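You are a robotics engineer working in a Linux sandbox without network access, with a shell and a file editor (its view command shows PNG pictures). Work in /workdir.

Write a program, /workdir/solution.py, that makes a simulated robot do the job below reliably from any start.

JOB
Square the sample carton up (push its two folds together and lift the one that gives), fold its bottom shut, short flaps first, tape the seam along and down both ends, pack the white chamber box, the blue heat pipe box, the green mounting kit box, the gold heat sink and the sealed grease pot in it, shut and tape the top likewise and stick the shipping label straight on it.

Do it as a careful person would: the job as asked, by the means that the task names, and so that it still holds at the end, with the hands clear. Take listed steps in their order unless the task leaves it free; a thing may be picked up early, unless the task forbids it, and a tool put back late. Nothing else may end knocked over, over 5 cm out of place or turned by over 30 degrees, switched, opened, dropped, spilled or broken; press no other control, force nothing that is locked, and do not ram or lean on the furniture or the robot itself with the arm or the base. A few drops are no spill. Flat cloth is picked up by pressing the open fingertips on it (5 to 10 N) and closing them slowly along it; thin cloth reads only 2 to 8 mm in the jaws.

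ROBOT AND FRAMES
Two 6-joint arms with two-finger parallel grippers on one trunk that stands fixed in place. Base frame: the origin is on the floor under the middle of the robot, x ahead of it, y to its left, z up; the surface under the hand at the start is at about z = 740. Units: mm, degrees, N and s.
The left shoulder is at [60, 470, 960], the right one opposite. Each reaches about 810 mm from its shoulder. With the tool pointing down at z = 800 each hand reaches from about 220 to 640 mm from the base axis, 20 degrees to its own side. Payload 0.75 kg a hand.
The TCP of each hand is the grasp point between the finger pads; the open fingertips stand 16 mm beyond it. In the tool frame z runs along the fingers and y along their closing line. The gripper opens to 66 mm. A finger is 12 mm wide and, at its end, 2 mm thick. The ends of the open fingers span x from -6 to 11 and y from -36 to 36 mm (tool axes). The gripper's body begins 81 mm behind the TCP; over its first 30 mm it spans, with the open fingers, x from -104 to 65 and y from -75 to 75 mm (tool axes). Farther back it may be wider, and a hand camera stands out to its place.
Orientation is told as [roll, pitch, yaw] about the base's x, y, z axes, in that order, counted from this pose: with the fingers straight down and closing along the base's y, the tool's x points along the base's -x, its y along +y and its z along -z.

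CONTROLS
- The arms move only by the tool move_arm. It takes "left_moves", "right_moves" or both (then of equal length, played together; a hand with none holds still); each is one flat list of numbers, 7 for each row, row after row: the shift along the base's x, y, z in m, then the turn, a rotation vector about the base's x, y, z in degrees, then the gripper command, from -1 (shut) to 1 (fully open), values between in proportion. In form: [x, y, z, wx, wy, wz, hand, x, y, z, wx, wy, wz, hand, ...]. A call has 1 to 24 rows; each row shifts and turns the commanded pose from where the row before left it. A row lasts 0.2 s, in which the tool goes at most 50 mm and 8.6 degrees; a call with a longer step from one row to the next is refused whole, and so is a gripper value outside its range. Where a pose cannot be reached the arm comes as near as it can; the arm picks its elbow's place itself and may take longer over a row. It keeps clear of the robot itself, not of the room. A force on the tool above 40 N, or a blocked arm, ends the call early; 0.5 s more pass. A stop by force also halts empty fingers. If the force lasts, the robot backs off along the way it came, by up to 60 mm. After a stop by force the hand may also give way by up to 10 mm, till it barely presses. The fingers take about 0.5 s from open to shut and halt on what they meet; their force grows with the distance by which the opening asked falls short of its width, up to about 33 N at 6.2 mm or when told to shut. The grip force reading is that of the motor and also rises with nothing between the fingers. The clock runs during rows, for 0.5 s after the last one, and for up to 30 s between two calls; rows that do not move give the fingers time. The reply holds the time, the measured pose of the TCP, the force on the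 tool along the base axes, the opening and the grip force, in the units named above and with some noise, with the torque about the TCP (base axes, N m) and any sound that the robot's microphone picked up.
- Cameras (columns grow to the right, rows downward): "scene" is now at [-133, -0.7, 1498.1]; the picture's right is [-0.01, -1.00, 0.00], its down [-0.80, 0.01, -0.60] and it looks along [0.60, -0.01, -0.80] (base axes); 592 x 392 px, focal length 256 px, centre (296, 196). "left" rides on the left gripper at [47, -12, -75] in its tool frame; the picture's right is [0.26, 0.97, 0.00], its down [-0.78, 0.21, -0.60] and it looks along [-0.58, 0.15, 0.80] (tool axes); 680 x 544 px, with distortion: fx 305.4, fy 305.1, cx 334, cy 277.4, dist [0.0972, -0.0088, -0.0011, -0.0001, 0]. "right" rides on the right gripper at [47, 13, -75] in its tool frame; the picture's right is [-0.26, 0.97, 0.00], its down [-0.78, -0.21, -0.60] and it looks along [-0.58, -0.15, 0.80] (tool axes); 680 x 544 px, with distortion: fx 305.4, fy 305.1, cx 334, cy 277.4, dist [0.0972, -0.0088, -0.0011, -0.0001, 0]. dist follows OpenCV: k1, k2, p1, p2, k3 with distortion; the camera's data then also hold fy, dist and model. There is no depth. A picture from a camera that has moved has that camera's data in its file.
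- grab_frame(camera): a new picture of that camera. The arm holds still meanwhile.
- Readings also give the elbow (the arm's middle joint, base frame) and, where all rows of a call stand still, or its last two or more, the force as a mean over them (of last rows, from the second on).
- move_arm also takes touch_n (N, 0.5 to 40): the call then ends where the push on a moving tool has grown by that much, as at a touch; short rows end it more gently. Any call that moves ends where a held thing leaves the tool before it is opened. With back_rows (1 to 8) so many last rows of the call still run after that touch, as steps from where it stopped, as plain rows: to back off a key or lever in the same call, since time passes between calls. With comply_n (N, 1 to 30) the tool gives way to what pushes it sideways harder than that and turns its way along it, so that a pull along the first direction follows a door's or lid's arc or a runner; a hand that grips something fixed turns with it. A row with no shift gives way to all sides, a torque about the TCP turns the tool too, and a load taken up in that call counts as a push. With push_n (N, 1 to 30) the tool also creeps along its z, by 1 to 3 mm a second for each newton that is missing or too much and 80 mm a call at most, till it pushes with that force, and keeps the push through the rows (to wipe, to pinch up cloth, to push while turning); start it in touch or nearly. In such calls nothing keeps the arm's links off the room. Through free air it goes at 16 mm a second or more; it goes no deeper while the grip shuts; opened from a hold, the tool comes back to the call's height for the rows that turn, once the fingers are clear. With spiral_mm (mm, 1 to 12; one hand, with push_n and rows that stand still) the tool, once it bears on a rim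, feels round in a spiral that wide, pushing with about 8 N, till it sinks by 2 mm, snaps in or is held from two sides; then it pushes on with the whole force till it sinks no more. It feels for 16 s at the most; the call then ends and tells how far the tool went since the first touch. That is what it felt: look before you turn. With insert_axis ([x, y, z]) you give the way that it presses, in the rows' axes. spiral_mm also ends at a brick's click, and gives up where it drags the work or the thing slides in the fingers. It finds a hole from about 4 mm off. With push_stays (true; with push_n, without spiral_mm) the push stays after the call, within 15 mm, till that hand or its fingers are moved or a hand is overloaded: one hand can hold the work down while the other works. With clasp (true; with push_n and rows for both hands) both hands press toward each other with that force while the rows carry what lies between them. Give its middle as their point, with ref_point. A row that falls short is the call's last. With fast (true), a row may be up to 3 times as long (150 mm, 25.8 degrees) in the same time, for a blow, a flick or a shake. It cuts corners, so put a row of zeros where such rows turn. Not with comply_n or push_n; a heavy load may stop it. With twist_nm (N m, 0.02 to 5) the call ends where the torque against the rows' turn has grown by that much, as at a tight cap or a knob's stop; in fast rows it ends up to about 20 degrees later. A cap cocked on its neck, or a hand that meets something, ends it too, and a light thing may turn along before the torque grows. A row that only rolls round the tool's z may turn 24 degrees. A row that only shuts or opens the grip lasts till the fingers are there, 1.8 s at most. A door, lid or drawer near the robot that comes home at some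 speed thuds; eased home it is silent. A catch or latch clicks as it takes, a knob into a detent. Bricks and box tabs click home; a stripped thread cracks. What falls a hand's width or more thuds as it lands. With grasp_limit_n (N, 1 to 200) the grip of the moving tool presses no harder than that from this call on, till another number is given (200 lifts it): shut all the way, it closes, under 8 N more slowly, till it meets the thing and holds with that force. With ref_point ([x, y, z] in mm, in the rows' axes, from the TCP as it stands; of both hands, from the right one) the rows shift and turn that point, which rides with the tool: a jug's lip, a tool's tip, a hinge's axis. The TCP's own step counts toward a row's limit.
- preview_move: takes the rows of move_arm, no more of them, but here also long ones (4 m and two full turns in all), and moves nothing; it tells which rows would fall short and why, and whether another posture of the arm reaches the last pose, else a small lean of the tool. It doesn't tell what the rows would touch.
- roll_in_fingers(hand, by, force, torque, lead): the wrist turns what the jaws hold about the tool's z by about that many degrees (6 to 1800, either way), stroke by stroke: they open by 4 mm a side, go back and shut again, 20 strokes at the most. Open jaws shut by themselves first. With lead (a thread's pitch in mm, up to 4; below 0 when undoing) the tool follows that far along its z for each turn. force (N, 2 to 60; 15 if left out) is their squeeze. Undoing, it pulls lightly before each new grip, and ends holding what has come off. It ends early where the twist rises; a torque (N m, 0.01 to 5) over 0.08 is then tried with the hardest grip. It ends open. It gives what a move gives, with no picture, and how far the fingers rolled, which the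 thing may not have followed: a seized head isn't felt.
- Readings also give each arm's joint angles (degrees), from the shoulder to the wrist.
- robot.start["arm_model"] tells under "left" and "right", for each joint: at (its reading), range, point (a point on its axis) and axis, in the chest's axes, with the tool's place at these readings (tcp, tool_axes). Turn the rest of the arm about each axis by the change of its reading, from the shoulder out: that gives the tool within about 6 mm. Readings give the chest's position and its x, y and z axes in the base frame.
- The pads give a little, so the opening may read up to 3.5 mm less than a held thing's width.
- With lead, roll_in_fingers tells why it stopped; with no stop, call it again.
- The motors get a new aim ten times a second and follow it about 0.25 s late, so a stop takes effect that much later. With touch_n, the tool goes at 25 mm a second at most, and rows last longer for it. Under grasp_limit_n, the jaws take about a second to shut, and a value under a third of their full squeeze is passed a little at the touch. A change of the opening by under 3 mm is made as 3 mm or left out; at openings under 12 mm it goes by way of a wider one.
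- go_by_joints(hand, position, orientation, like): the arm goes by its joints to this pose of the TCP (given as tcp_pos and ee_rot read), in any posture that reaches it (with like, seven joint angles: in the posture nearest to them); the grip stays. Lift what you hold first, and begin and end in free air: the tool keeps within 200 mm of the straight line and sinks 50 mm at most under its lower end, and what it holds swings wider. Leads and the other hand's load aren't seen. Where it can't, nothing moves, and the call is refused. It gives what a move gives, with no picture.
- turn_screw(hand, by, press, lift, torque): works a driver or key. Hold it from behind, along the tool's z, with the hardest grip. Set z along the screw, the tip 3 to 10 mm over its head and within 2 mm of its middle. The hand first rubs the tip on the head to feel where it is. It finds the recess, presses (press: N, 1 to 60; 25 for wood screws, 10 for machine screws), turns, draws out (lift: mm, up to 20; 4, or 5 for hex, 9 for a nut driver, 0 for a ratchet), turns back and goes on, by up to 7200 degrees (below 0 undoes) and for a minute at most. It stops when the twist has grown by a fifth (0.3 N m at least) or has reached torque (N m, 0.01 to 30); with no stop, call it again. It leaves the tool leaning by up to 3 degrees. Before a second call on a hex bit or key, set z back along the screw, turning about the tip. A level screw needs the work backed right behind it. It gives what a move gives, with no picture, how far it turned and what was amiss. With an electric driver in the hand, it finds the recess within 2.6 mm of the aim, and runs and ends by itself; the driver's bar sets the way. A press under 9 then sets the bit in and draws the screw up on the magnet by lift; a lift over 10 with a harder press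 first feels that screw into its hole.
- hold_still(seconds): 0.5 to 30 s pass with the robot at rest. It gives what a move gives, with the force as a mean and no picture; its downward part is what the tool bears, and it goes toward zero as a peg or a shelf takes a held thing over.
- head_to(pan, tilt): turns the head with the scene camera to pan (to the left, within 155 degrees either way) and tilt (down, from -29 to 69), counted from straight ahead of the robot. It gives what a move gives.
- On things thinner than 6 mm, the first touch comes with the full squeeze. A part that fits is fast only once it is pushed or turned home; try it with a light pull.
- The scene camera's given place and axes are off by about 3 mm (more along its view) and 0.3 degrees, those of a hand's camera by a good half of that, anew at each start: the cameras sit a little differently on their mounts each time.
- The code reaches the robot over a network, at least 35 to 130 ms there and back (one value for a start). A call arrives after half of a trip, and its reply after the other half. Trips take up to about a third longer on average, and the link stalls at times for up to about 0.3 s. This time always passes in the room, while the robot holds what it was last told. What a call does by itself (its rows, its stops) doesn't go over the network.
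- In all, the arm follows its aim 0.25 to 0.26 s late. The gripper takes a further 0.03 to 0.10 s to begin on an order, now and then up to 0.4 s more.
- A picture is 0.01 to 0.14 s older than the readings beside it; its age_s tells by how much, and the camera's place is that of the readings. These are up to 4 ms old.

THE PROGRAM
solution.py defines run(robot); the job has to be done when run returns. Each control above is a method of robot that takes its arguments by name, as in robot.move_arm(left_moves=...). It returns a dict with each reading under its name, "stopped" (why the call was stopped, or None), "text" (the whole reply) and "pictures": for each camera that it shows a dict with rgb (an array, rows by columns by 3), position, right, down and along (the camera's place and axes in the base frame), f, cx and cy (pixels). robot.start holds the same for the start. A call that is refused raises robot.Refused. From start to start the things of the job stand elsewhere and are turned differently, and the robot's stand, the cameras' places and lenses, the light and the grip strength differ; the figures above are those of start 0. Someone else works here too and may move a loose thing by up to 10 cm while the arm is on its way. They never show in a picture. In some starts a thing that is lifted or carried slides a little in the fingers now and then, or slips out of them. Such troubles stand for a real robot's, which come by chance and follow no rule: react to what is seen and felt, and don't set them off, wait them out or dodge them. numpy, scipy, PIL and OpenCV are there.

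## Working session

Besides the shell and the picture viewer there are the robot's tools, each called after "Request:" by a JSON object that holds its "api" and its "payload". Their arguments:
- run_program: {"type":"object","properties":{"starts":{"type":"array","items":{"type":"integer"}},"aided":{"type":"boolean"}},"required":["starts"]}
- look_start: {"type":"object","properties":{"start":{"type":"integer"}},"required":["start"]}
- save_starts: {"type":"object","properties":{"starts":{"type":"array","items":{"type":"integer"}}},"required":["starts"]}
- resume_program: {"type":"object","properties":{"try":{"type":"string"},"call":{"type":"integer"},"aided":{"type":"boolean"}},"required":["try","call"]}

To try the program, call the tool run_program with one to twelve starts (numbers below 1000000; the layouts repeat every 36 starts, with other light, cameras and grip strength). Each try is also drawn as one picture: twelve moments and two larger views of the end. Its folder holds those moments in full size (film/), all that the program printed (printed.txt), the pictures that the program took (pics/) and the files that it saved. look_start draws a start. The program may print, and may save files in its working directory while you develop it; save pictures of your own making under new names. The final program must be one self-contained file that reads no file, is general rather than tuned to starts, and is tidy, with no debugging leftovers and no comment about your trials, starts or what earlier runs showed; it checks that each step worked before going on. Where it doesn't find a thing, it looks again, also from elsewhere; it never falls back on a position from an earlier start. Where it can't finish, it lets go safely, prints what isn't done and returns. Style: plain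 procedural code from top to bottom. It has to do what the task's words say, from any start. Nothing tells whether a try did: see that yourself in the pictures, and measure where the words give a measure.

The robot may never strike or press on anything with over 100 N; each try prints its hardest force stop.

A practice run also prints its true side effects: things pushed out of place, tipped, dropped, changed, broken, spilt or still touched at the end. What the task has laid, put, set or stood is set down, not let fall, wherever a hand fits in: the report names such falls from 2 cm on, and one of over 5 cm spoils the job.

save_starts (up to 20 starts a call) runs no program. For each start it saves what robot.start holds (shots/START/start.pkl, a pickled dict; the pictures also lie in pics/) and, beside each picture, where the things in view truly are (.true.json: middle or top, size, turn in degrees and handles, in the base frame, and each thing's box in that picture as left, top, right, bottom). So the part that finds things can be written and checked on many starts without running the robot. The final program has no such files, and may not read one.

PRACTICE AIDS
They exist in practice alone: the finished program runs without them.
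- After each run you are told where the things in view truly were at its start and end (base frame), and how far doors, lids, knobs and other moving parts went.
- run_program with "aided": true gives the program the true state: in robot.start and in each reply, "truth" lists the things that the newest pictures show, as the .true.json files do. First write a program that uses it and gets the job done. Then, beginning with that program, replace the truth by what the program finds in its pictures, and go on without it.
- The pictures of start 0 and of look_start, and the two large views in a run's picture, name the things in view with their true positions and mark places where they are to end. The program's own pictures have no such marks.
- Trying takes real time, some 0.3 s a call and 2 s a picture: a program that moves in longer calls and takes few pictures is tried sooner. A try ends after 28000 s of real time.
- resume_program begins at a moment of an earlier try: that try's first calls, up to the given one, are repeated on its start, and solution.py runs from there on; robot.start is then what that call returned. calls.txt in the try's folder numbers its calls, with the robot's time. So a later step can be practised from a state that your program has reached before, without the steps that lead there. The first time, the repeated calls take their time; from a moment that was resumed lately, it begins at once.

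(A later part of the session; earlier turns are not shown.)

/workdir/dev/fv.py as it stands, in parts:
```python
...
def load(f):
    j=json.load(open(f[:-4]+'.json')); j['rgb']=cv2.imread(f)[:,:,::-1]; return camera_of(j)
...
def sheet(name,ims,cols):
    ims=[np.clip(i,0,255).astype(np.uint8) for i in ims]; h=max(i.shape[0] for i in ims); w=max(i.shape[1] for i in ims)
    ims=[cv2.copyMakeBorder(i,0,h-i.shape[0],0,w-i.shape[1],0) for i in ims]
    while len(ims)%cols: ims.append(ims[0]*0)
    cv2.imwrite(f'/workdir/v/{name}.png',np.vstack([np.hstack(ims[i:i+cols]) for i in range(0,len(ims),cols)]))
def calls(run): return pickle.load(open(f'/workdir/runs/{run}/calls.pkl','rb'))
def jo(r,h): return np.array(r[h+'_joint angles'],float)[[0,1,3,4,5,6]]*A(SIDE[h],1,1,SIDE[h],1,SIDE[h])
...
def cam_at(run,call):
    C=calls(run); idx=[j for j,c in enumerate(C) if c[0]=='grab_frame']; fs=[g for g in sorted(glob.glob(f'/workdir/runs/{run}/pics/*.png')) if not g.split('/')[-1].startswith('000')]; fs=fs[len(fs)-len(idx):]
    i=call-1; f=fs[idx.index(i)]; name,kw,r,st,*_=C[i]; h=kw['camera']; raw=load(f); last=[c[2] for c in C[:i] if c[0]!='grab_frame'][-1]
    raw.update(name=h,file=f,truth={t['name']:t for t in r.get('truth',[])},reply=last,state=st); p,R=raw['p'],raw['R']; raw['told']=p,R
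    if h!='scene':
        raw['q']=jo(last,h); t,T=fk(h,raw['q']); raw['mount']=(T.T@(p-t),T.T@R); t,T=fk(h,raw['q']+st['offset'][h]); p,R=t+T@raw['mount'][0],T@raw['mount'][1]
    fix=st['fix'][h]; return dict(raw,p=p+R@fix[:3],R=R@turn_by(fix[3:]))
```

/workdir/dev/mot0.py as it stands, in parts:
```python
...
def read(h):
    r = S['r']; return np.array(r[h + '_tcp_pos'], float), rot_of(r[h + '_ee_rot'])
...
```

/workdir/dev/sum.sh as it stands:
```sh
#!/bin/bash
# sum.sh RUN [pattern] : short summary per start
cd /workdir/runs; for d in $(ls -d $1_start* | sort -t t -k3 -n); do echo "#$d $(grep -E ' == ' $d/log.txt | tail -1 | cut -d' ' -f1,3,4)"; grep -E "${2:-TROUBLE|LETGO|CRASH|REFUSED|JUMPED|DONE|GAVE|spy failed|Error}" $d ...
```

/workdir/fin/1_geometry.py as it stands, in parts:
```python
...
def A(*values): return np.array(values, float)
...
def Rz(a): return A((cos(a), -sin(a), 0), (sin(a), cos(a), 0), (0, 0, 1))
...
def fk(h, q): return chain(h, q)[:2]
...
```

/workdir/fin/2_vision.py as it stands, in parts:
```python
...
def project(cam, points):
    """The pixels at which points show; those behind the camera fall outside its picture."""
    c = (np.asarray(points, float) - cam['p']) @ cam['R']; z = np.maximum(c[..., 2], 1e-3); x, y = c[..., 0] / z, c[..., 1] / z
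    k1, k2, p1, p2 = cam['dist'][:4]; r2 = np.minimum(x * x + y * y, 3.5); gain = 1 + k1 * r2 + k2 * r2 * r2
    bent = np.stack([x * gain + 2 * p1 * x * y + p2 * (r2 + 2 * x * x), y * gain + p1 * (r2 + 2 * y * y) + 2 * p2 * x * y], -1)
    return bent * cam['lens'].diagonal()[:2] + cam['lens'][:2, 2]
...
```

```bash
cd /workdir; cp -r fin fin_bak5; N=16 W=170 dev/sum.sh 040 'TROUBLE|LETGO|CRASH|REFUSED|DONE|GAVE|spy failed| tape |STOP'
```

```text
#040_start2 498 stick_label 924
289 tape [38 38 39 39 40 40 40 39 40 40 41 47 31 31 34 34 31 29] []
334 STOP row 4 (left hand): the held thing left the tool; the commanded p move_good<pack<_run_code
334 TROUBLE row 4 (left hand): the held thing left the tool; the commanded pose is now the measured one @ play<track<move_good<pack
498 tape [36 36 37 38 38 39 40 40 40 40 41 44 30 29 33 24 22 19] []
509 STOP row 5 (right hand): the held thing left the tool; the commanded  peel<stick_label<_run_code
532 TROUBLE the label is not seen on the carton @ stick_label
566 DONE 1107 cpu 87
#040_start3 430 stick_label 799
218 tape [42 41 41 41 43 43 43 42 42 43 43 48 17 13 12 44 42 39] []
274 TROUBLE the grip missed the green thing @ move_good<pack
358 STOP row 2 (right hand): force 40 roll<roll_until<up_far_end
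362 STOP row 2 (right hand): force 40 roll<roll_until<up_far_end
430 tape [39 38 39 39 39 40 40 40 40 40 41 46 18 15 20 38 37 37] []
462 DONE 886 cpu 71
#040_start4 430 stick_label 848
238 tape [37 37 38 37 38 38 38 38 39 38 39 43 26 25 24 30 29 26] []
430 tape [36 36 37 37 38 38 38 38 39 39 39 42 24 24 27 26 24 21] []
467 TROUBLE the label is not seen on the carton @ stick_label
506 TROUBLE the label is not seen on the carton @ stick_label
544 DONE 1139 cpu 83
#040_start5 473 stick_label 893
251 tape [42 42 42 43 43 43 43 43 43 43 43 49 20 19 18 44 42 38] []
281 TROUBLE the grip missed the white thing @ move_good<pack
399 STOP row 2 (right hand): force 40 roll<roll_until<up_far_end
407 STOP row 2 (right hand): force 40 roll<up_far_end<lay_tape
473 tape [41 41 41 40 41 41 42 42 42 42 42 45 15 13 16 35 35 33] []
489 STOP row 4 (right hand): the held thing left the tool; the commanded  jaws<peel<stick_label
513 TROUBLE the label is not seen on the carton @ stick_label
548 DONE 1076 cpu 89
#040_start6 451 stick_label 864
119 TROUBLE the carton did not stay open @ square_up
261 tape [37 37 37 38 38 38 39 39 39 39 39 44 29 28 28 32 30 26] []
451 tape [36 36 37 37 37 38 38 39 40 40 40 44 26 24 26 24 20 19] []
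483 DONE 951 cpu 81
#040_start15 471 stick_label 902
243 tape [40 40 38 35 34 35 36 36 35 34 33 42 26 25 28 27 25 23] []
321 STOP row 7 (left hand): the held thing left the tool; the commanded p travel_alone<travel<move_good
321 TROUBLE row 7 (left hand): the held thing left the tool; the commanded pose is now the measured one @ play<travel_alone<travel<move_good<pack
392 STOP row 2 (right hand): force 40 roll<roll_until<up_far_end
396 STOP row 2 (right hand): force 40 roll<roll_until<up_far_end
471 tape [41 39 36 34 34 34 34 34 34 33 32 37 19 13 17 14 12 8] []
504 DONE 993 cpu 81
#040_start23 485 stick_label 933
64 STOP row 6 (left hand): the held thing left the tool; the commanded p travel_alone<travel<move_good
64 TROUBLE row 6 (left hand): the held thing left the tool; the commanded pose is now the measured one @ play<travel_alone<travel<move_good<set_aside<clear_table
276 tape [42 41 42 42 41 42 42 42 42 41 40 47 29 27 27 36 35 32] []
337 STOP row 5 (left hand): the held thing left the tool; the commanded p move_good<pack<_run_code
337 TROUBLE row 5 (left hand): the held thing left the tool; the commanded pose is now the measured one @ play<track<move_good<pack
485 tape [42 42 42 41 42 43 42 41 42 43 43 46 25 25 27 26 22 22] []
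499 STOP row 7 (right hand): the held thing left the tool; the commanded  peel<stick_label<_run_code
523 TROUBLE the label is not seen on the carton @ stick_label
557 TROUBLE the label is not seen on the carton @ stick_label
591 DONE 1214 cpu 86
#040_start25 509 stick_label 964
239 tape [40 40 41 41 41 41 41 41 42 42 41 46 20 21 23 43 39 38] []
410 TROUBLE the roller did not find the end of the carton @ roll_until<along_top<lay_tape<tape_seam<tape_top
509 tape [39 40 41 41 41 41 41 41 41 41 41 45 21 23 28 32 27 30] []
542 DONE 1056 cpu 72
#040_start29 473 stick_label 912
279 tape [40 38 40 39 40 41 42 40 40 40 40 47 36 36 36 18 18 17] []
473 tape [39 39 38 40 40 42 42 41 42 42 42 47 34 33 35 9 12 13] []
487 STOP row 5 (right hand): the held thing left the tool; the commanded  peel<stick_label<_run_code
510 TROUBLE the label is not seen on the carton @ stick_label
552 TROUBLE the label is not seen on the carton @ stick_label
593 TROUBLE the label is not seen on the carton @ stick_label
596 GAVE UP
#040_start31 464 stick_label 874
246 tape [41 40 40 41 41 41 41 41 41 41 42 47 22 20 19 41 39 38] []
340 TROUBLE the grip missed the blue thing @ move_good<pack
464 tape [40 39 39 39 39 39 40 40 40 40 40 44 18 16 20 32 30 30] []
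497 TROUBLE the label is not seen on the carton @ stick_label
513 STOP row 7 (right hand): the held thing left the tool; the commanded  peel<stick_label<_run_code
536 TROUBLE the label is not seen on the carton @ stick_label
571 TROUBLE the label is not seen on the carton @ stick_label
575 GAVE UP
#040_start33 472 stick_label 906
94 STOP row 5 (left hand): the held thing left the tool; the commanded p move_good<set_aside<clear_table
94 TROUBLE row 5 (left hand): the held thing left the tool; the commanded pose is now the measured one @ play<track<move_good<set_aside<clear_table
271 tape [36 35 35 35 37 37 38 37 38 38 37 47 30 29 30 23 22 21] []
310 TROUBLE the grip missed the gold thing @ move_good<pack
472 tape [37 35 36 36 36 37 37 38 39 39 39 44 23 23 25 13 12 15] []
505 DONE 994 cpu 84
#040_start34 462 stick_label 872
259 tape [42 40 41 40 41 41 42 41 41 41 42 49 20 20 20 33 32 29] []
391 STOP row 2 (right hand): force 40 roll<roll_until<up_far_end
462 tape [42 42 42 41 41 42 43 41 43 42 42 47 14 15 18 27 27 26] []
495 DONE 963 cpu 73
```

```bash
cd /workdir; for s in 2 4 5 23 29 31 3 6; do echo "#$s"; awk '/== stick_label/{f=1} f' runs/040_start$s/log.txt | cut -c1-190 | grep -v ' carton \['; done
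```

```text
#2
498 == stick_label 924 cpu 83
504 see label 1 [587 -490 -91] 0.73 err [-5 -1 0]
504 label plan [322 -22 845] 70 [31 46 92 -68 81 4] [32 29 114 106 72 117]
509 STOP stopped in row 5 (right hand): the held thing left the tool; the commanded  peel<stick_label<_run_code
532 see stuck label 2 [266 -32 70] 0.93 err [-324 486 -49]
532 TROUBLE the label is not seen on the carton @ stick_label
540 see label 1 [586 -520 -61] 0.54 err [-4 -2 0]
540 label plan [327 -31 845] -110 [-40 53 85 75 88 138] [79 13 108 -71 52 37]
565 see stuck label 2 [330 -38 70] 1.96 err [-4 0 0]
566 DONE 1107 cpu 87
#4
430 == stick_label 848 cpu 77
436 see label 1 [635 -386 -83] 0.75 err [-4 2 0]
436 label plan [326 -27 845] 68 [31 31 107 -75 46 3] [30 41 85 79 91 138]
467 see stuck label 2 [338 -47 69] 0.44 err [-301 341 -28]
467 TROUBLE the label is not seen on the carton @ stick_label
475 see label 1 [634 -386 -83] 0.76 err [-5 2 0]
475 label plan [327 -30 845] 68 [31 31 107 -75 46 3] [30 42 84 78 92 138]
506 see stuck label 2 [338 -49 70] 0.45 err [-313 340 -22]
506 TROUBLE the label is not seen on the carton @ stick_label
514 see label 1 [646 -387 -88] 0.55 err [-5 2 0]
514 label plan [329 -33 845] 69 [36 51 75 -64 77 -6] [29 32 106 93 79 124]
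543 see stuck label 2 [319 -33 73] 1.97 err [-6 0 0]
544 DONE 1139 cpu 83
#5
473 == stick_label 893 cpu 86
479 see label 1 [622 -368 -89] 0.76 err [-1 -5 0]
479 label plan [343 -27 845] 73 [38 42 89 -63 67 0] [28 41 87 82 89 136]
489 STOP stopped in row 4 (right hand): the held thing left the tool; the commanded  jaws<peel<stick_label
513 see stuck label 2 [285 -32 73] 0.76 err [-338 331 -18]
513 TROUBLE the label is not seen on the carton @ stick_label
522 see label 1 [622 -368 -89] 0.74 err [-1 -5 0]
522 label plan [345 -31 845] 73 [38 42 89 -63 67 0] [28 41 86 81 89 136]
547 see stuck label 2 [339 -30 71] 1.96 err [-1 -1 -1]
548 DONE 1076 cpu 89
#23
485 == stick_label 933 cpu 80
491 see label 1 [615 -392 -67] 0.72 err [2 1 0]
491 label plan [335 -28 845] 70 [35 34 112 -86 57 10] [29 34 103 92 79 126]
499 STOP stopped in row 7 (right hand): the held thing left the tool; the commanded  peel<stick_label<_run_code
523 see stuck label 2 [302 -31 69] 0.27 err [-290 372 -44]
523 TROUBLE the label is not seen on the carton @ stick_label
532 see label 1 [594 -402 -67] 0.66 err [2 1 0]
532 label plan [339 -35 845] 71 [36 32 118 -88 57 14] [28 34 102 91 80 127]
557 see stuck label 2 [281 -39 70] 0.71 err [-304 364 -56]
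557 TROUBLE the label is not seen on the carton @ stick_label
565 see label 1 [588 -402 -55] 0.57 err [3 1 -1]
565 label plan [342 -41 845] 71 [24 21 134 -122 39 29] [27 39 91 82 88 134]
590 see stuck label 2 [365 -79 71] 1.95 err [3 -1 0]
591 DONE 1214 cpu 86
#29
473 == stick_label 912 cpu 79
479 see label 1 [683 -354 -73] 0.74 err [3 -1 0]
479 label plan [327 -25 845] 70 [33 40 93 -76 51 -5] [29 37 94 84 85 132]
487 STOP stopped in row 5 (right hand): the held thing left the tool; the commanded  peel<stick_label<_run_code
510 see stuck label 2 [307 -40 70] 0.52 err [-371 320 -35]
510 TROUBLE the label is not seen on the carton @ stick_label
518 see label 1 [682 -360 -74] 0.61 err [4 0 1]
518 label plan [328 -25 845] 70 [32 40 93 -75 52 -5] [29 37 94 84 85 132]
523 TEXT right hand out of reach, approached as far as the arm can: row 1 (row 1: the arm can't take that pose from this posture; short by 0.0 mm and 4.0 degrees) jaws<peel<stick_label
527 TEXT right hand out of reach, approached as far as the arm can: row 1 (row 1: the arm can't take that pose from this posture; short by 0.0 mm and 3.0 degrees) jaws<peel<stick_label
552 see stuck label 2 [350 -56 68] 0.45 err [-328 304 -38]
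552 TROUBLE the label is not seen on the carton @ stick_label
560 see label 1 [682 -361 -74] 0.63 err [4 -1 0]
560 label plan [328 -25 845] 70 [32 40 93 -75 52 -5] [29 37 94 84 85 133]
565 TEXT right hand out of reach, approached as far as the arm can: row 1 (row 1: the arm can't take that pose from this posture; short by 0.0 mm and 4.0 degrees) jaws<peel<stick_label
593 see stuck label 2 [319 -44 70] 0.5 err [-360 315 -37]
593 TROUBLE the label is not seen on the carton @ stick_label
596 GAVE UP
#31
464 == stick_label 874 cpu 82
470 see label 1 [700 -356 -53] 0.76 err [-1 2 0]
470 label plan [328 -26 845] 72 [23 33 108 -107 31 7] [29 39 92 83 87 134]
497 see stuck label 2 [269 -31 72] 0.68 err [-445 323 -50]
497 TROUBLE the label is not seen on the carton @ stick_label
505 see label 1 [714 -353 -57] 0.49 err [0 1 1]
505 label plan [330 -30 845] 72 [24 36 101 -96 34 -1] [29 39 91 82 87 134]
513 STOP stopped in row 7 (right hand): the held thing left the tool; the commanded  peel<stick_label<_run_code
536 see stuck label 2 [283 -35 72] 0.5 err [-441 314 -26]
536 TROUBLE the label is not seen on the carton @ stick_label
545 see label 1 [723 -347 -82] 0.58 err [-1 2 0]
545 label plan [331 -31 845] 72 [35 55 82 -99 67 -143] [29 39 90 82 88 -46]
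571 see stuck label 2 [274 -39 74] 0.52 err [-455 314 -25]
571 TROUBLE the label is not seen on the carton @ stick_label
575 GAVE UP
#3
430 == stick_label 799 cpu 69
436 see label 1 [741 -259 -119] 0.64 err [3 -2 0]
436 label plan [352 -29 845] -111 [38 56 77 -103 56 -135] [77 27 82 -55 75 -160]
461 see stuck label 2 [349 -29 70] 1.92 err [2 -1 0]
462 DONE 886 cpu 71
#6
451 == stick_label 864 cpu 79
457 see label 1 [711 -179 -90] 0.79 err [0 0 0]
457 label plan [330 -27 845] 71 [46 59 60 -77 60 12] [33 45 66 66 98 147]
482 see stuck label 2 [330 -25 72] 1.97 err [-1 1 0]
483 DONE 951 cpu 81
```

```bash
cd /workdir; cat dev/fv.py; cat > /tmp/l.py <<'E'
import sys
exec(open('/workdir/dev/fv.py').read())
for s in sys.argv[2:]:
    C=pickle.load(open(f'/workdir/runs/{sys.argv[1]}_start{s}/calls.pkl','rb'))
    print('#',s)
    for i,(n,kw,r,st,who) in enumerate(C):
        if who.startswith(('peel','jaws<peel')):
            print(i+1,who[:10],np.round(r['right_tcp_pos']).astype(int),'lag',np.round(A(*r['right_tcp_pos'])-st['aim']['right'][0]).astype(int),'w',r['right_width'],'ff',r['right_finger_force'],np.round(r['right_force']).astype(int),'STOP' if r['stopped'] else '')
E
python3 /tmp/l.py 040 2 4 5 23 29 31 3 6 15 25 33 34
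```

```text
"""offline helpers for the final code"""
import json,glob,re,sys,pickle,time,os
for f in sorted(glob.glob('/workdir/fin/[1-9]_*.py')): exec(compile(open(f).read(),f,'exec'))
np.set_printoptions(suppress=True,linewidth=200,precision=1); cv2.setNumThreads(1)
def load(f):
    j=json.load(open(f[:-4]+'.json')); j['rgb']=cv2.imread(f)[:,:,::-1]; return camera_of(j)
def truth(st):
    return {t['name']:t for c in ('scene','left','right') for t in json.load(open(f'/workdir/shots/{st%36}/pics/000_{c}.true.json'))['things']}
def sheet(name,ims,cols):
    ims=[np.clip(i,0,255).astype(np.uint8) for i in ims]; h=max(i.shape[0] for i in ims); w=max(i.shape[1] for i in ims)
    ims=[cv2.copyMakeBorder(i,0,h-i.shape[0],0,w-i.shape[1],0) for i in ims]
    while len(ims)%cols: ims.append(ims[0]*0)
    cv2.imwrite(f'/workdir/v/{name}.png',np.vstack([np.hstack(ims[i:i+cols]) for i in range(0,len(ims),cols)]))
def calls(run): return pickle.load(open(f'/workdir/runs/{run}/calls.pkl','rb'))
def jo(r,h): return np.array(r[h+'_joint angles'],float)[[0,1,3,4,5,6]]*A(SIDE[h],1,1,SIDE[h],1,SIDE[h])
def run_cams(run):
    fs=[f for f in sorted(glob.glob(f'/workdir/runs/{run}/pics/*.png')) if not f.split('/')[-1].startswith('000')]
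    C=calls(run); out=[]; last=None; n=sum(c[0]=='grab_frame' for c in C); fs=fs[len(fs)-n:]
    for i,(name,kw,r,st,*_) in enumerate(C):
        if name!='grab_frame': last=r; continue
        f=fs[len(out)]; h=kw['camera']; raw=load(f); raw.update(name=h,file=f,truth={t['name']:t for t in r.get('truth',[])},reply=last,state=st); p,R=raw['p'],raw['R']; raw['told']=p,R
        if h!='scene' and last is not None:
            raw['q']=jo(last,h); t,T=fk(h,raw['q']); raw['mount']=(T.T@(p-t),T.T@R); t,T=fk(h,raw['q']+st['offset'][h]); p,R=t+T@raw['mount'][0],T@raw['mount'][1]
        fix=st['fix'][h]; out.append(dict(raw,p=p+R@fix[:3],R=R@turn_by(fix[3:])))
    return out
def draw(cam,boards,sc=1,reach=3,im=None):
    im=cv2.resize(cam['rgb'][:,:,::-1],None,fx=sc,fy=sc) if im is None else im
    m,uv,n=outline(cam,boards,edge_marks(boards,8))
    if len(m):
        ok,s=card_edges(cam,uv,n,reach)
        for u,o in zip(uv,ok): cv2.circle(im,tuple(np.round((u+0.5)*sc-0.5).astype(int)),1,(0,255,0) if o else (0,0,255),-1)
    return im
def cam_at(run,call):
    C=calls(run); idx=[j for j,c in enumerate(C) if c[0]=='grab_frame']; fs=[g for g in sorted(glob.glob(f'/workdir/runs/{run}/pics/*.png')) if not g.split('/')[-1].startswith('000')]; fs=fs[len(fs)-len(idx):]
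    i=call-1; f=fs[idx.index(i)]; name,kw,r,st,*_=C[i]; h=kw['camera']; raw=load(f); last=[c[2] for c in C[:i] if c[0]!='grab_frame'][-1]
    raw.update(name=h,file=f,truth={t['name']:t for t in r.get('truth',[])},reply=last,state=st); p,R=raw['p'],raw['R']; raw['told']=p,R
    if h!='scene':
        raw['q']=jo(last,h); t,T=fk(h,raw['q']); raw['mount']=(T.T@(p-t),T.T@R); t,T=fk(h,raw['q']+st['offset'][h]); p,R=t+T@raw['mount'][0],T@raw['mount'][1]
    fix=st['fix'][h]; return dict(raw,p=p+R@fix[:3],R=R@turn_by(fix[3:]))
# 2
507 peel<stick [ 538 -436  808] lag [-6  8 -6] w 25.8 ff 0.2 [-11   3   6] 
508 jaws<peel< [ 543 -433  814] lag [-2 11  0] w 2.9 ff 33.1 [-9  8  9] 
509 peel<stick [ 507 -443  814] lag [  48   -1 -101] w 0.0 ff 25.5 [-2  0 -1] STOP
510 peel<stick [ 458 -444  897] lag [  0   0 -15] w 0.0 ff 25.7 [ 9  4 -5] 
544 peel<stick [ 549 -573  812] lag [ -6   3 -21] w 26.0 ff 0.1 [ 8 -6 -7] 
545 jaws<peel< [ 550 -573  820] lag [ -5   3 -13] w 0.0 ff 32.4 [-1 -1  0] 
546 peel<stick [ 479 -612  902] lag [  0   2 -18] w 0.0 ff 32.5 [ 8 -7 -6] 
# 4
439 peel<stick [ 578 -360  818] lag [-5 -1 -6] w 26.0 ff 0.0 [-7 -3  4] 
440 jaws<peel< [ 578 -360  821] lag [-5 -2 -3] w 12.6 ff 28.9 [-18  -2  13] 
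441 jaws<peel< [ 580 -360  820] lag [-3 -1 -4] w 25.6 ff 0.1 [-3 -1  3] 
442 peel<stick [ 571 -359  818] lag [ -5  -3 -23] w 25.6 ff 0.2 [ 9  5 -6] 
443 jaws<peel< [ 569 -359  822] lag [ -8  -3 -19] w 5.8 ff 28.7 [-4  1  2] 
444 jaws<peel< [ 570 -359  823] lag [ -7  -3 -18] w 25.8 ff 0.1 [ 2  1 -2] 
445 peel<stick [ 566 -361  819] lag [ -6  -4 -22] w 25.8 ff 0.0 [ 8  4 -5] 
446 jaws<peel< [ 565 -361  819] lag [ -6  -4 -22] w 0.0 ff 23.0 [ 4  2 -6] 
447 peel<stick [ 487 -372  906] lag [ -1  -2 -18] w 0.0 ff 22.2 [ 6  2 -5] 
478 peel<stick [ 578 -360  818] lag [-5 -1 -5] w 25.6 ff 0.0 [-8 -4  4] 
479 jaws<peel< [ 578 -361  820] lag [-5 -1 -3] w 12.6 ff 29.2 [-17  -3  13] 
480 jaws<peel< [ 579 -360  818] lag [-3 -1 -5] w 25.6 ff 0.0 [-6 -2  4] 
481 peel<stick [ 571 -360  819] lag [ -4  -3 -21] w 25.6 ff 0.0 [ 9  4 -6] 
482 jaws<peel< [ 570 -360  823] lag [ -6  -4 -17] w 5.8 ff 29.3 [-4  0  2] 
483 jaws<peel< [ 570 -360  824] lag [ -5  -3 -16] w 25.8 ff 0.2 [ 0  0 -2] 
484 peel<stick [ 567 -361  821] lag [ -3  -3 -19] w 25.8 ff 0.1 [ 9  4 -4] 
485 jaws<peel< [ 566 -360  821] lag [ -4  -3 -18] w 0.0 ff 22.9 [ 3  2 -4] 
486 peel<stick [ 486 -373  905] lag [ -2  -2 -19] w 0.0 ff 22.3 [ 2  0 -7] 
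517 peel<stick [ 598 -347  813] lag [-5 -1 -7] w 26.0 ff 0.0 [-11  -5   4] 
518 jaws<peel< [ 598 -347  818] lag [-5 -1 -3] w 12.4 ff 28.9 [-16  -4  10] 
519 jaws<peel< [ 600 -348  814] lag [-4 -2 -7] w 26.4 ff 0.1 [-8 -4  4] 
520 peel<stick [ 591 -346  813] lag [ -6  -5 -26] w 26.4 ff 0.1 [12  7 -7] 
521 jaws<peel< [ 598 -345  837] lag [ 1 -4 -3] w 0.2 ff 28.0 [-2 -4  7] 
522 peel<stick [ 510 -349  903] lag [ -1  -1 -20] w 0.0 ff 26.7 [ 6  3 -5] 
# 5
482 peel<stick [ 568 -330  816] lag [-5 -1 -8] w 25.7 ff 0.0 [-8 -4  4] 
483 jaws<peel< [ 568 -331  823] lag [-4 -2 -1] w 9.4 ff 32.7 [-17  -4  15] 
484 jaws<peel< [ 569 -331  817] lag [-3 -2 -6] w 26.2 ff 0.1 [-5 -2  4] 
485 peel<stick [ 560 -330  816] lag [ -6  -5 -25] w 26.2 ff 0.0 [10  7 -6] 
486 jaws<peel< [ 562 -330  831] lag [ -3  -5 -10] w 3.4 ff 33.2 [-6 -1  7] 
487 jaws<peel< [ 564 -329  830] lag [ -2  -3 -11] w 26.3 ff 0.1 [2 2 0] 
488 peel<stick [ 557 -329  824] lag [ -3  -4 -16] w 26.3 ff 0.1 [ 5  3 -3] 
489 jaws<peel< [ 555 -328  824] lag [ -5  -3 -17] w 0.0 ff 23.9 [-2 -1 -2] STOP
490 jaws<peel< [ 556 -330  814] lag [-5 -1 -8] w 0.0 ff 23.3 [-8 -5  4] 
491 peel<stick [ 474 -332  903] lag [ -1  -1 -19] w 0.0 ff 24.3 [ 6  4 -6] 
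525 peel<stick [ 567 -328  818] lag [-5  1 -6] w 25.6 ff 0.1 [-8 -4  4] 
526 jaws<peel< [ 573 -328  834] lag [ 1  1 10] w 1.9 ff 30.5 [-4 -1 17] 
527 peel<stick [ 484 -332  907] lag [ -1  -2 -19] w 0.0 ff 32.4 [ 8  5 -5] 
# 23
494 peel<stick [ 549 -390  824] lag [-6 -2 -6] w 25.8 ff 0.1 [-8 -4  3] 
495 jaws<peel< [ 550 -391  826] lag [-5 -3 -3] w 7.8 ff 33.2 [-16  -1  12] 
496 jaws<peel< [ 552 -390  826] lag [-3 -2 -3] w 25.8 ff 0.0 [-4 -1  3] 
497 peel<stick [ 544 -391  825] lag [ -4  -2 -20] w 25.8 ff 0.1 [ 9  5 -7] 
498 jaws<peel< [ 549 -389  843] lag [ 1 -1 -2] w 0.0 ff 33.0 [4 2 5] 
499 peel<stick [ 498 -410  838] lag [ 29  11 -88] w 0.0 ff 25.8 [ 0  0 -2] STOP
500 peel<stick [ 470 -421  908] lag [  1   1 -17] w 0.0 ff 25.9 [ 8  4 -5] 
535 peel<stick [ 530 -399  823] lag [-4 -1 -5] w 26.0 ff 0.2 [-7 -2  5] 
536 jaws<peel< [ 530 -399  823] lag [-3 -1 -6] w 0.0 ff 25.4 [-5 -2  2] 
537 peel<stick [ 453 -430  913] lag [  1  -1 -13] w 0.0 ff 25.7 [ 9  4 -5] 
568 peel<stick [ 526 -417  826] lag [-3 -1 -4] w 25.8 ff 0.0 [-8 -2  4] 
569 jaws<peel< [ 528 -417  828] lag [-2 -1 -3] w 0.0 ff 28.7 [-4 -1  4] 
570 peel<stick [ 457 -461  914] lag [ -1   1 -12] w 0.0 ff 27.9 [ 8  2 -6] 
# 29
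482 peel<stick [ 622 -338  825] lag [-5 -1 -6] w 25.6 ff 0.0 [-11  -5   4] 
483 jaws<peel< [ 621 -338  827] lag [-6 -1 -4] w 9.2 ff 31.9 [-18  -4  11] 
484 jaws<peel< [ 623 -337  836] lag [-4  0  5] w 26.4 ff 0.0 [-3 -1  2] 
485 peel<stick [ 617 -337  827] lag [ -5  -2 -25] w 26.4 ff 0.1 [12  6 -6] 
486 jaws<peel< [ 619 -336  840] lag [ -3  -2 -12] w 2.0 ff 32.4 [1 2 3] 
487 peel<stick [ 585 -348  832] lag [  45   14 -102] w 0.0 ff 23.8 [ 0 -1  0] STOP
488 peel<stick [ 538 -362  912] lag [ -1   0 -21] w 0.0 ff 23.8 [ 9  4 -5] 
521 peel<stick [ 622 -343  825] lag [-6 -2 -7] w 26.0 ff 0.2 [-11  -6   4] 
522 jaws<peel< [ 621 -343  827] lag [-6 -3 -5] w 10.0 ff 31.3 [-22  -6  12] 
523 jaws<peel< [ 628 -341  847] lag [ 0 -1 15] w 26.0 ff 0.1 [3 2 0] 
524 jaws<peel< [ 624 -342  819] lag [ 4  3 -6] w 27.2 ff 4.4 [-2  2 20] 
525 peel<stick [ 620 -343  819] lag [  0  -3 -31] w 27.2 ff 3.9 [12  4  6] 
526 jaws<peel< [ 620 -342  828] lag [  0  -3 -23] w 8.8 ff 31.5 [ 3  1 11] 
527 jaws<peel< [ 622 -341  836] lag [  3  -2 -14] w 26.4 ff 0.0 [-1  0  3] 
528 jaws<peel< [ 615 -344  816] lag [ -4   2 -14] w 28.0 ff 5.5 [-8 -3 18] 
529 peel<stick [ 607 -344  815] lag [ -8  -3 -35] w 27.2 ff 2.8 [8 4 4] 
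530 jaws<peel< [ 605 -343  815] lag [-10  -2 -35] w 0.0 ff 23.0 [1 1 3] 
531 peel<stick [ 522 -369  883] lag [-11  -2 -49] w 0.0 ff 23.4 [ 9  6 -5] 
563 peel<stick [ 621 -344  825] lag [-5 -1 -9] w 26.0 ff 0.1 [-11  -5   4] 
564 jaws<peel< [ 622 -344  828] lag [-4 -2 -5] w 8.0 ff 32.1 [-21  -6  12] 
565 jaws<peel< [ 627 -343  846] lag [ 1 -1 13] w 26.0 ff 0.0 [ 0 -1  0] 
566 jaws<peel< [ 623 -345  819] lag [ 2  1 -6] w 27.6 ff 4.6 [-5  0 20] 
567 peel<stick [ 618 -344  819] lag [ -2  -3 -31] w 27.2 ff 3.8 [11  6  5] 
568 jaws<peel< [ 618 -343  826] lag [ -2  -3 -24] w 6.4 ff 32.5 [ 6  2 10] 
569 jaws<peel< [ 619 -343  828] lag [ -1  -3 -22] w 26.4 ff 0.1 [ 3  1 -2] 
570 peel<stick [ 611 -343  818] lag [ -4  -1 -32] w 26.4 ff 0.1 [2 2 2] 
571 jaws<peel< [ 610 -343  816] lag [ -5  -1 -34] w 0.0 ff 22.4 [3 2 3] 
572 peel<stick [ 528 -370  885] lag [ -5  -2 -47] w 0.0 ff 22.7 [ 9  5 -6] 
# 31
473 peel<stick [ 633 -370  820] lag [-7 -1 -7] w 25.7 ff 0.1 [-10  -2   3] 
474 jaws<peel< [ 633 -371  820] lag [-6 -2 -7] w 9.2 ff 33.2 [-19  -3  10] 
475 jaws<peel< [ 634 -371  829] lag [-5 -1  2] w 25.5 ff 0.1 [-5 -3  3] 
476 peel<stick [ 629 -375  823] lag [ -6   0 -25] w 25.5 ff 0.1 [ 8  4 -6] 
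477 jaws<peel< [ 628 -376  823] lag [ -7  -2 -24] w 0.0 ff 25.9 [ 5  2 -4] 
478 peel<stick [ 565 -418  909] lag [ -1   2 -19] w 0.0 ff 26.1 [ 6  2 -4] 
508 peel<stick [ 649 -361  821] lag [-5  0 -7] w 26.0 ff 0.0 [-9 -2  4] 
509 jaws<peel< [ 650 -362  822] lag [-5 -1 -6] w 9.5 ff 32.7 [-15  -2   9] 
510 jaws<peel< [ 649 -362  822] lag [-5 -1 -6] w 26.2 ff 0.1 [-2 -1  0] 
511 peel<stick [ 645 -364  822] lag [ -5   0 -27] w 26.2 ff 0.0 [10  4 -6] 
512 jaws<peel< [ 648 -362  841] lag [-1  2 -8] w 0.4 ff 33.6 [4 2 2] 
513 peel<stick [ 601 -393  834] lag [ 24  14 -96] w 0.0 ff 24.9 [1 0 0] STOP
514 peel<stick [ 575 -408  906] lag [ -1   1 -23] w 0.0 ff 24.9 [ 8  3 -4] 
549 peel<stick [ 653 -314  814] lag [-12  20  -9] w 26.2 ff 0.0 [-21   2   8] 
550 jaws<peel< [ 654 -315  812] lag [-11  19 -12] w 0.0 ff 25.4 [-16   5   4] 
551 peel<stick [ 579 -345  905] lag [ -1  -2 -22] w 0.0 ff 25.2 [ 8  5 -6] 
# 3
440 peel<stick [ 682 -247  809] lag [ -4  -1 -10] w 26.0 ff 0.2 [-12  -7   6] 
441 jaws<peel< [ 685 -247  817] lag [-1 -1 -2] w 0.0 ff 32.8 [-16  -8  10] 
442 peel<stick [ 611 -206  899] lag [ -1  -2 -30] w 0.0 ff 33.0 [11  8 -6] 
# 6
460 peel<stick [ 654 -174  812] lag [ -4  -3 -10] w 25.5 ff 0.1 [-12 -10   6] 
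461 jaws<peel< [ 657 -173  824] lag [-1 -2  2] w 0.3 ff 31.2 [-12  -8  11] 
462 peel<stick [ 573 -173  902] lag [  1  -3 -29] w 0.3 ff 30.8 [10 10 -5] 
# 15
481 peel<stick [ 529 -357  816] lag [-5 -2 -5] w 25.8 ff 0.0 [-9 -4  4] 
482 jaws<peel< [ 534 -356  831] lag [ 0 -1 10] w 0.0 ff 32.8 [-13  -5  19] 
483 peel<stick [ 448 -360  907] lag [ -1  -1 -15] w 0.0 ff 32.8 [ 8  5 -5] 
# 25
519 peel<stick [ 593 -374  816] lag [-5  0 -5] w 26.0 ff 0.0 [-11  -5   6] 
520 jaws<peel< [ 595 -374  821] lag [-4 -1 -1] w 0.8 ff 25.1 [-13  -2  13] 
521 peel<stick [ 519 -341  904] lag [ -1  -2 -21] w 0.0 ff 25.2 [ 8  5 -6] 
# 33
482 peel<stick [ 515 -264  821] lag [-3 -2 -5] w 25.8 ff 0.0 [-5 -4  5] 
483 jaws<peel< [ 517 -264  827] lag [-1 -2  1] w 0.3 ff 31.5 [-10  -5  12] 
484 peel<stick [ 433 -266  913] lag [  0  -1 -15] w 0.0 ff 31.0 [ 6  6 -7] 
# 34
472 peel<stick [ 643 -424  812] lag [-5 -1 -6] w 25.9 ff 0.1 [-10  -4   6] 
473 jaws<peel< [ 645 -424  816] lag [-3 -1 -2] w 0.4 ff 21.9 [-17  -2  12] 
474 peel<stick [ 562 -418  900] lag [ -1  -3 -20] w 0.0 ff 21.8 [ 9  4 -6] 
```

```bash
cd /workdir; diff fin_bak4/8_label.py fin/8_label.py; grep -n "label" fin/1_geometry.py fin/2_vision.py fin/4_looking.py fin/6_goods.py | cut -c1-330; cat > /tmp/l2.py <<'E'
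import sys
exec(open('/workdir/dev/fv.py').read())
import glob
for d in sorted(glob.glob('/workdir/runs/03[4689]_start*')+glob.glob('/workdir/runs/040_start*')):
    try: C=pickle.load(open(d+'/calls.pkl','rb'))
    except Exception: continue
    lab=None; out=[]
    for i,(n,kw,r,st,who) in enumerate(C):
        for t in r.get('truth',[]):
            if t['name']=='shipping label': lab=t
        if who.startswith(('jaws<peel','jaws<stick_label')) and kw.get('right_moves',[0])[-1]==-1 and lab:
            prev=C[i-1][2]; q=jo(prev,'right')+st['offset']['right']; p,R=fk('right',q); tip=p+R@A(2.5,0,16)
            L=Rz(lab['yaw']); u=L.T@(tip-A(*lab['centre'])); z=L.T@R[:,2]; y=L.T@R[:,1]
            out.append(f"tip {np.round(u).astype(int)} pitch {np.degrees(np.arcsin(-z[2])):.0f} turn {np.degrees(np.arctan2(-z[0],z[1])):.0f} w {r['right_width']}")
            break
    if out: print(d.split('/')[-1],*out)
E
python3 /tmp/l2.py; python3 - <<'E'
import json,glob
for f in glob.glob('/workdir/shots/4/pics/*.true.json'):
    for t in json.load(open(f))['things']:
        if 'label' in t['name']: print(t)
E
```

```text
30c30
<             peel = freest({pitch: peel_way(label, turn, side, pitch) for pitch in (14, 20, 26, 32, 40, 48)}, 0.1)
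---
>             take = freest({pitch: peel_way(label, turn, side, pitch) for pitch in (14, 20, 26, 32, 40, 48)}, 0.1)
32,33c32,33
<             score = peel[0] + lay[0] - 0.03 * abs(turn + 40)
<             if score > best[0]: best = score, target, peel[1], lay[1], peel[2], lay[2]
---
>             score = take[0] + lay[0] - 0.03 * abs(turn + 40)
>             if score > best[0]: best = score, target, take[1], lay[1], take[2], lay[2]
35a36,42
> def peel(way):
>     """Pinches the label and draws it off. Fingers that catch the feeder's lip with it let go and pinch farther out."""
>     for back in (0, 6, 11):
>         by = Rz(S['places']['label'][2]) @ A(0, -back, 0); track(10, right=[shifted(way[0], by)] * 2); jaws(right=0)
>         if width('right') < 3: return track(12, right=[shifted(pose, by) for pose in way[1:]])
>         jaws(right=26)
>     raise Trouble('the fingers did not get hold of the label')
46,47c53
<     travel(right=(over_feeder, 26)); settle('right'); track(15, right=take[1:2] * 2); settle('right'); track(10, right=take[2:3] * 2)
<     jaws(right=0); track(12, right=take[3:]); carry('right', balls=A((0, 0, 45, 35), (0, 0, 85, 50)))
---
>     travel(right=(over_feeder, 26)); settle('right'); track(15, right=take[1:2] * 2); settle('right'); peel(take[2:]); carry('right', balls=A((0, 0, 45, 35), (0, 0, 85, 50)))
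53c59
<     need(label_shows() > 0.5, 'the label is not seen on the carton')
---
>     need(label_shows() > 1.2, 'the label is not seen on the carton')
fin/2_vision.py:138:    """The box that a thing on the table fills; the label's is that of its feeder."""
fin/2_vision.py:141:    if name == 'label': return A(x, y, TABLE + 38) + R @ A(0, 26, 0), R, A(60, 59, 38)
fin/2_vision.py:145:    if name == 'label': return 75, [('light', corners(A(38, 57, 0)), 1), ('shade', corners(A(60, 59, 37), (0, 26, -38)), 0.4)]
fin/2_vision.py:146:    if name == 'stuck label': return 0, [('bright', corners(A(38, 57, 0)), 1)]
fin/2_vision.py:203:    yaws = {'gun': np.arange(0, 360, 8), 'label': np.arange(-200, -9, 8), 'blue': np.arange(0, 180, 8)}.get(name, np.arange(0, 180, 12))
fin/2_vision.py:216:        _, labels, stats, _ = cv2.connectedComponentsWithStats(cv2.morphologyEx((mask & (r > 0.5 * np.median(r[mask]))).astype(np.uint8), cv2.MORPH_OPEN, np.ones((9, 9))))
fin/2_vision.py:217:        return labels == 1 + np.append(stats[1:, cv2.CC_STAT_AREA], 0).argmax()
fin/4_looking.py:81:    if score < {'gun': 0.18, 'label': 0.3, 'gold': 0.24}.get(name, 0.4): forget(name); raise Trouble(f'the {name} is not where it was')
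fin/4_looking.py:103:    seek(('gun', 'label', 'blue', 'green', 'white', 'gold', 'pot'), [scene], least=5)
034_start22 tip [-10 -43  -7] pitch 19 turn -21 w 0.3
034_start26 tip [-13 -50 -14] pitch 44 turn -30 w 0.2
034_start9 tip [-27 -43 -13] pitch 29 turn -61 w 0.0
036_start0 tip [-29 -52 -13] pitch 22 turn -68 w 0.0
036_start10 tip [-23 -52  -4] pitch 11 turn -41 w 0.6
036_start14 tip [-26 -40  -4] pitch 11 turn -40 w 0.3
036_start17 tip [  9 -47  -7] pitch 14 turn 12 w 1.0
036_start20 tip [-26 -48  -6] pitch 15 turn -42 w 0.0
036_start7 tip [ -4 -48 -10] pitch 30 turn -24 w 0.3
038_start11 tip [-27 -39  -5] pitch 11 turn -41 w 0.3
038_start12 tip [-24 -45  -5] pitch 11 turn -41 w 0.0
038_start16 tip [-21 -52  -5] pitch 11 turn -42 w 0.0
038_start18 tip [-14 -49  -5] pitch 11 turn -42 w 0.0
038_start21 tip [-25 -42  -8] pitch 20 turn -43 w 0.0
038_start27 tip [-16 -44 -15] pitch 40 turn -41 w 0.3
039_start1 tip [-19 -53  -4] pitch 11 turn -41 w 0.0
039_start11 tip [-28 -41  -5] pitch 11 turn -41 w 0.3
039_start13 tip [  3 -41  -3] pitch 47 turn 16 w 10.1
039_start18 tip [-12 -50  -4] pitch 11 turn -42 w 0.0
039_start19 tip [-27 -45  -4] pitch 11 turn -41 w 0.3
039_start28 tip [-16 -41  -4] pitch 13 turn -21 w 0.3
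039_start29 tip [-21 -44  -4] pitch 35 turn -52 w 9.6
039_start30 tip [-27 -40  -7] pitch 15 turn -43 w 0.1
039_start8 tip [ 19 -47  -3] pitch 12 turn 31 w 1.1
040_start15 tip [-19 -59 -12] pitch 24 turn -58 w 0.0
040_start2 tip [-33 -52  -4] pitch 22 turn -68 w 2.9
040_start23 tip [-25 -44  -5] pitch 29 turn -61 w 7.8
040_start25 tip [-25 -40  -2] pitch 12 turn -31 w 0.8
040_start29 tip [-22 -43  -2] pitch 35 turn -52 w 9.2
040_start3 tip [  7 -42  -6] pitch 14 turn 10 w 0.0
040_start31 tip [-26 -47  -2] pitch 35 turn -52 w 9.2
040_start33 tip [-20 -42  -6] pitch 12 turn -31 w 0.3
040_start34 tip [-16 -40  -3] pitch 11 turn -41 w 0.4
040_start4 tip [-20 -50  -2] pitch 40 turn -41 w 12.6
040_start5 tip [-18 -47  -5] pitch 35 turn -52 w 9.4
040_start6 tip [-11 -46 -10] pitch 24 turn -22 w 0.3
{'name': 'shipping label', 'centre': [639.0, -388.0, 815.0], 'size': [76.0, 114.0, 0.0], 'yaw': -83.0, 'tilt': 0, 'foot_top_z': [814.0, 816.0], 'box': [394, 170, 419, 190]}
{'name': 'shipping label', 'centre': [639.0, -388.0, 815.0], 'size': [76.0, 114.0, 0.0], 'yaw': -83.0, 'tilt': 0, 'foot_top_z': [814.0, 816.0], 'box': [216, 341, 266, 397]}
{'name': 'shipping label', 'centre': [639.0, -388.0, 815.0], 'size': [76.0, 114.0, 0.0], 'yaw': -83.0, 'tilt': 0, 'foot_top_z': [814.0, 816.0]}
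```

```bash
cd /workdir; cat > /tmp/v.py <<'E'
exec(open('/workdir/dev/fv.py').read())
ims=[]
for run,call in (('040_start4',436),('040_start4',514),('040_start29',479),('040_start29',518)):
    c=cam_at(run,call); t=c['truth']['shipping label']; uv=project(c,A(*t['centre'])[None])[0].astype(int)
    im=c['rgb'][:,:,::-1]; x0,y0=max(0,uv[0]-130),max(0,uv[1]-110); ims.append(cv2.resize(im[y0:y0+220,x0:x0+260],None,fx=2.2,fy=2.2,interpolation=cv2.INTER_CUBIC))
sheet('s',ims,2)
E
python3 /tmp/v.py
```

```text
(no output)
```

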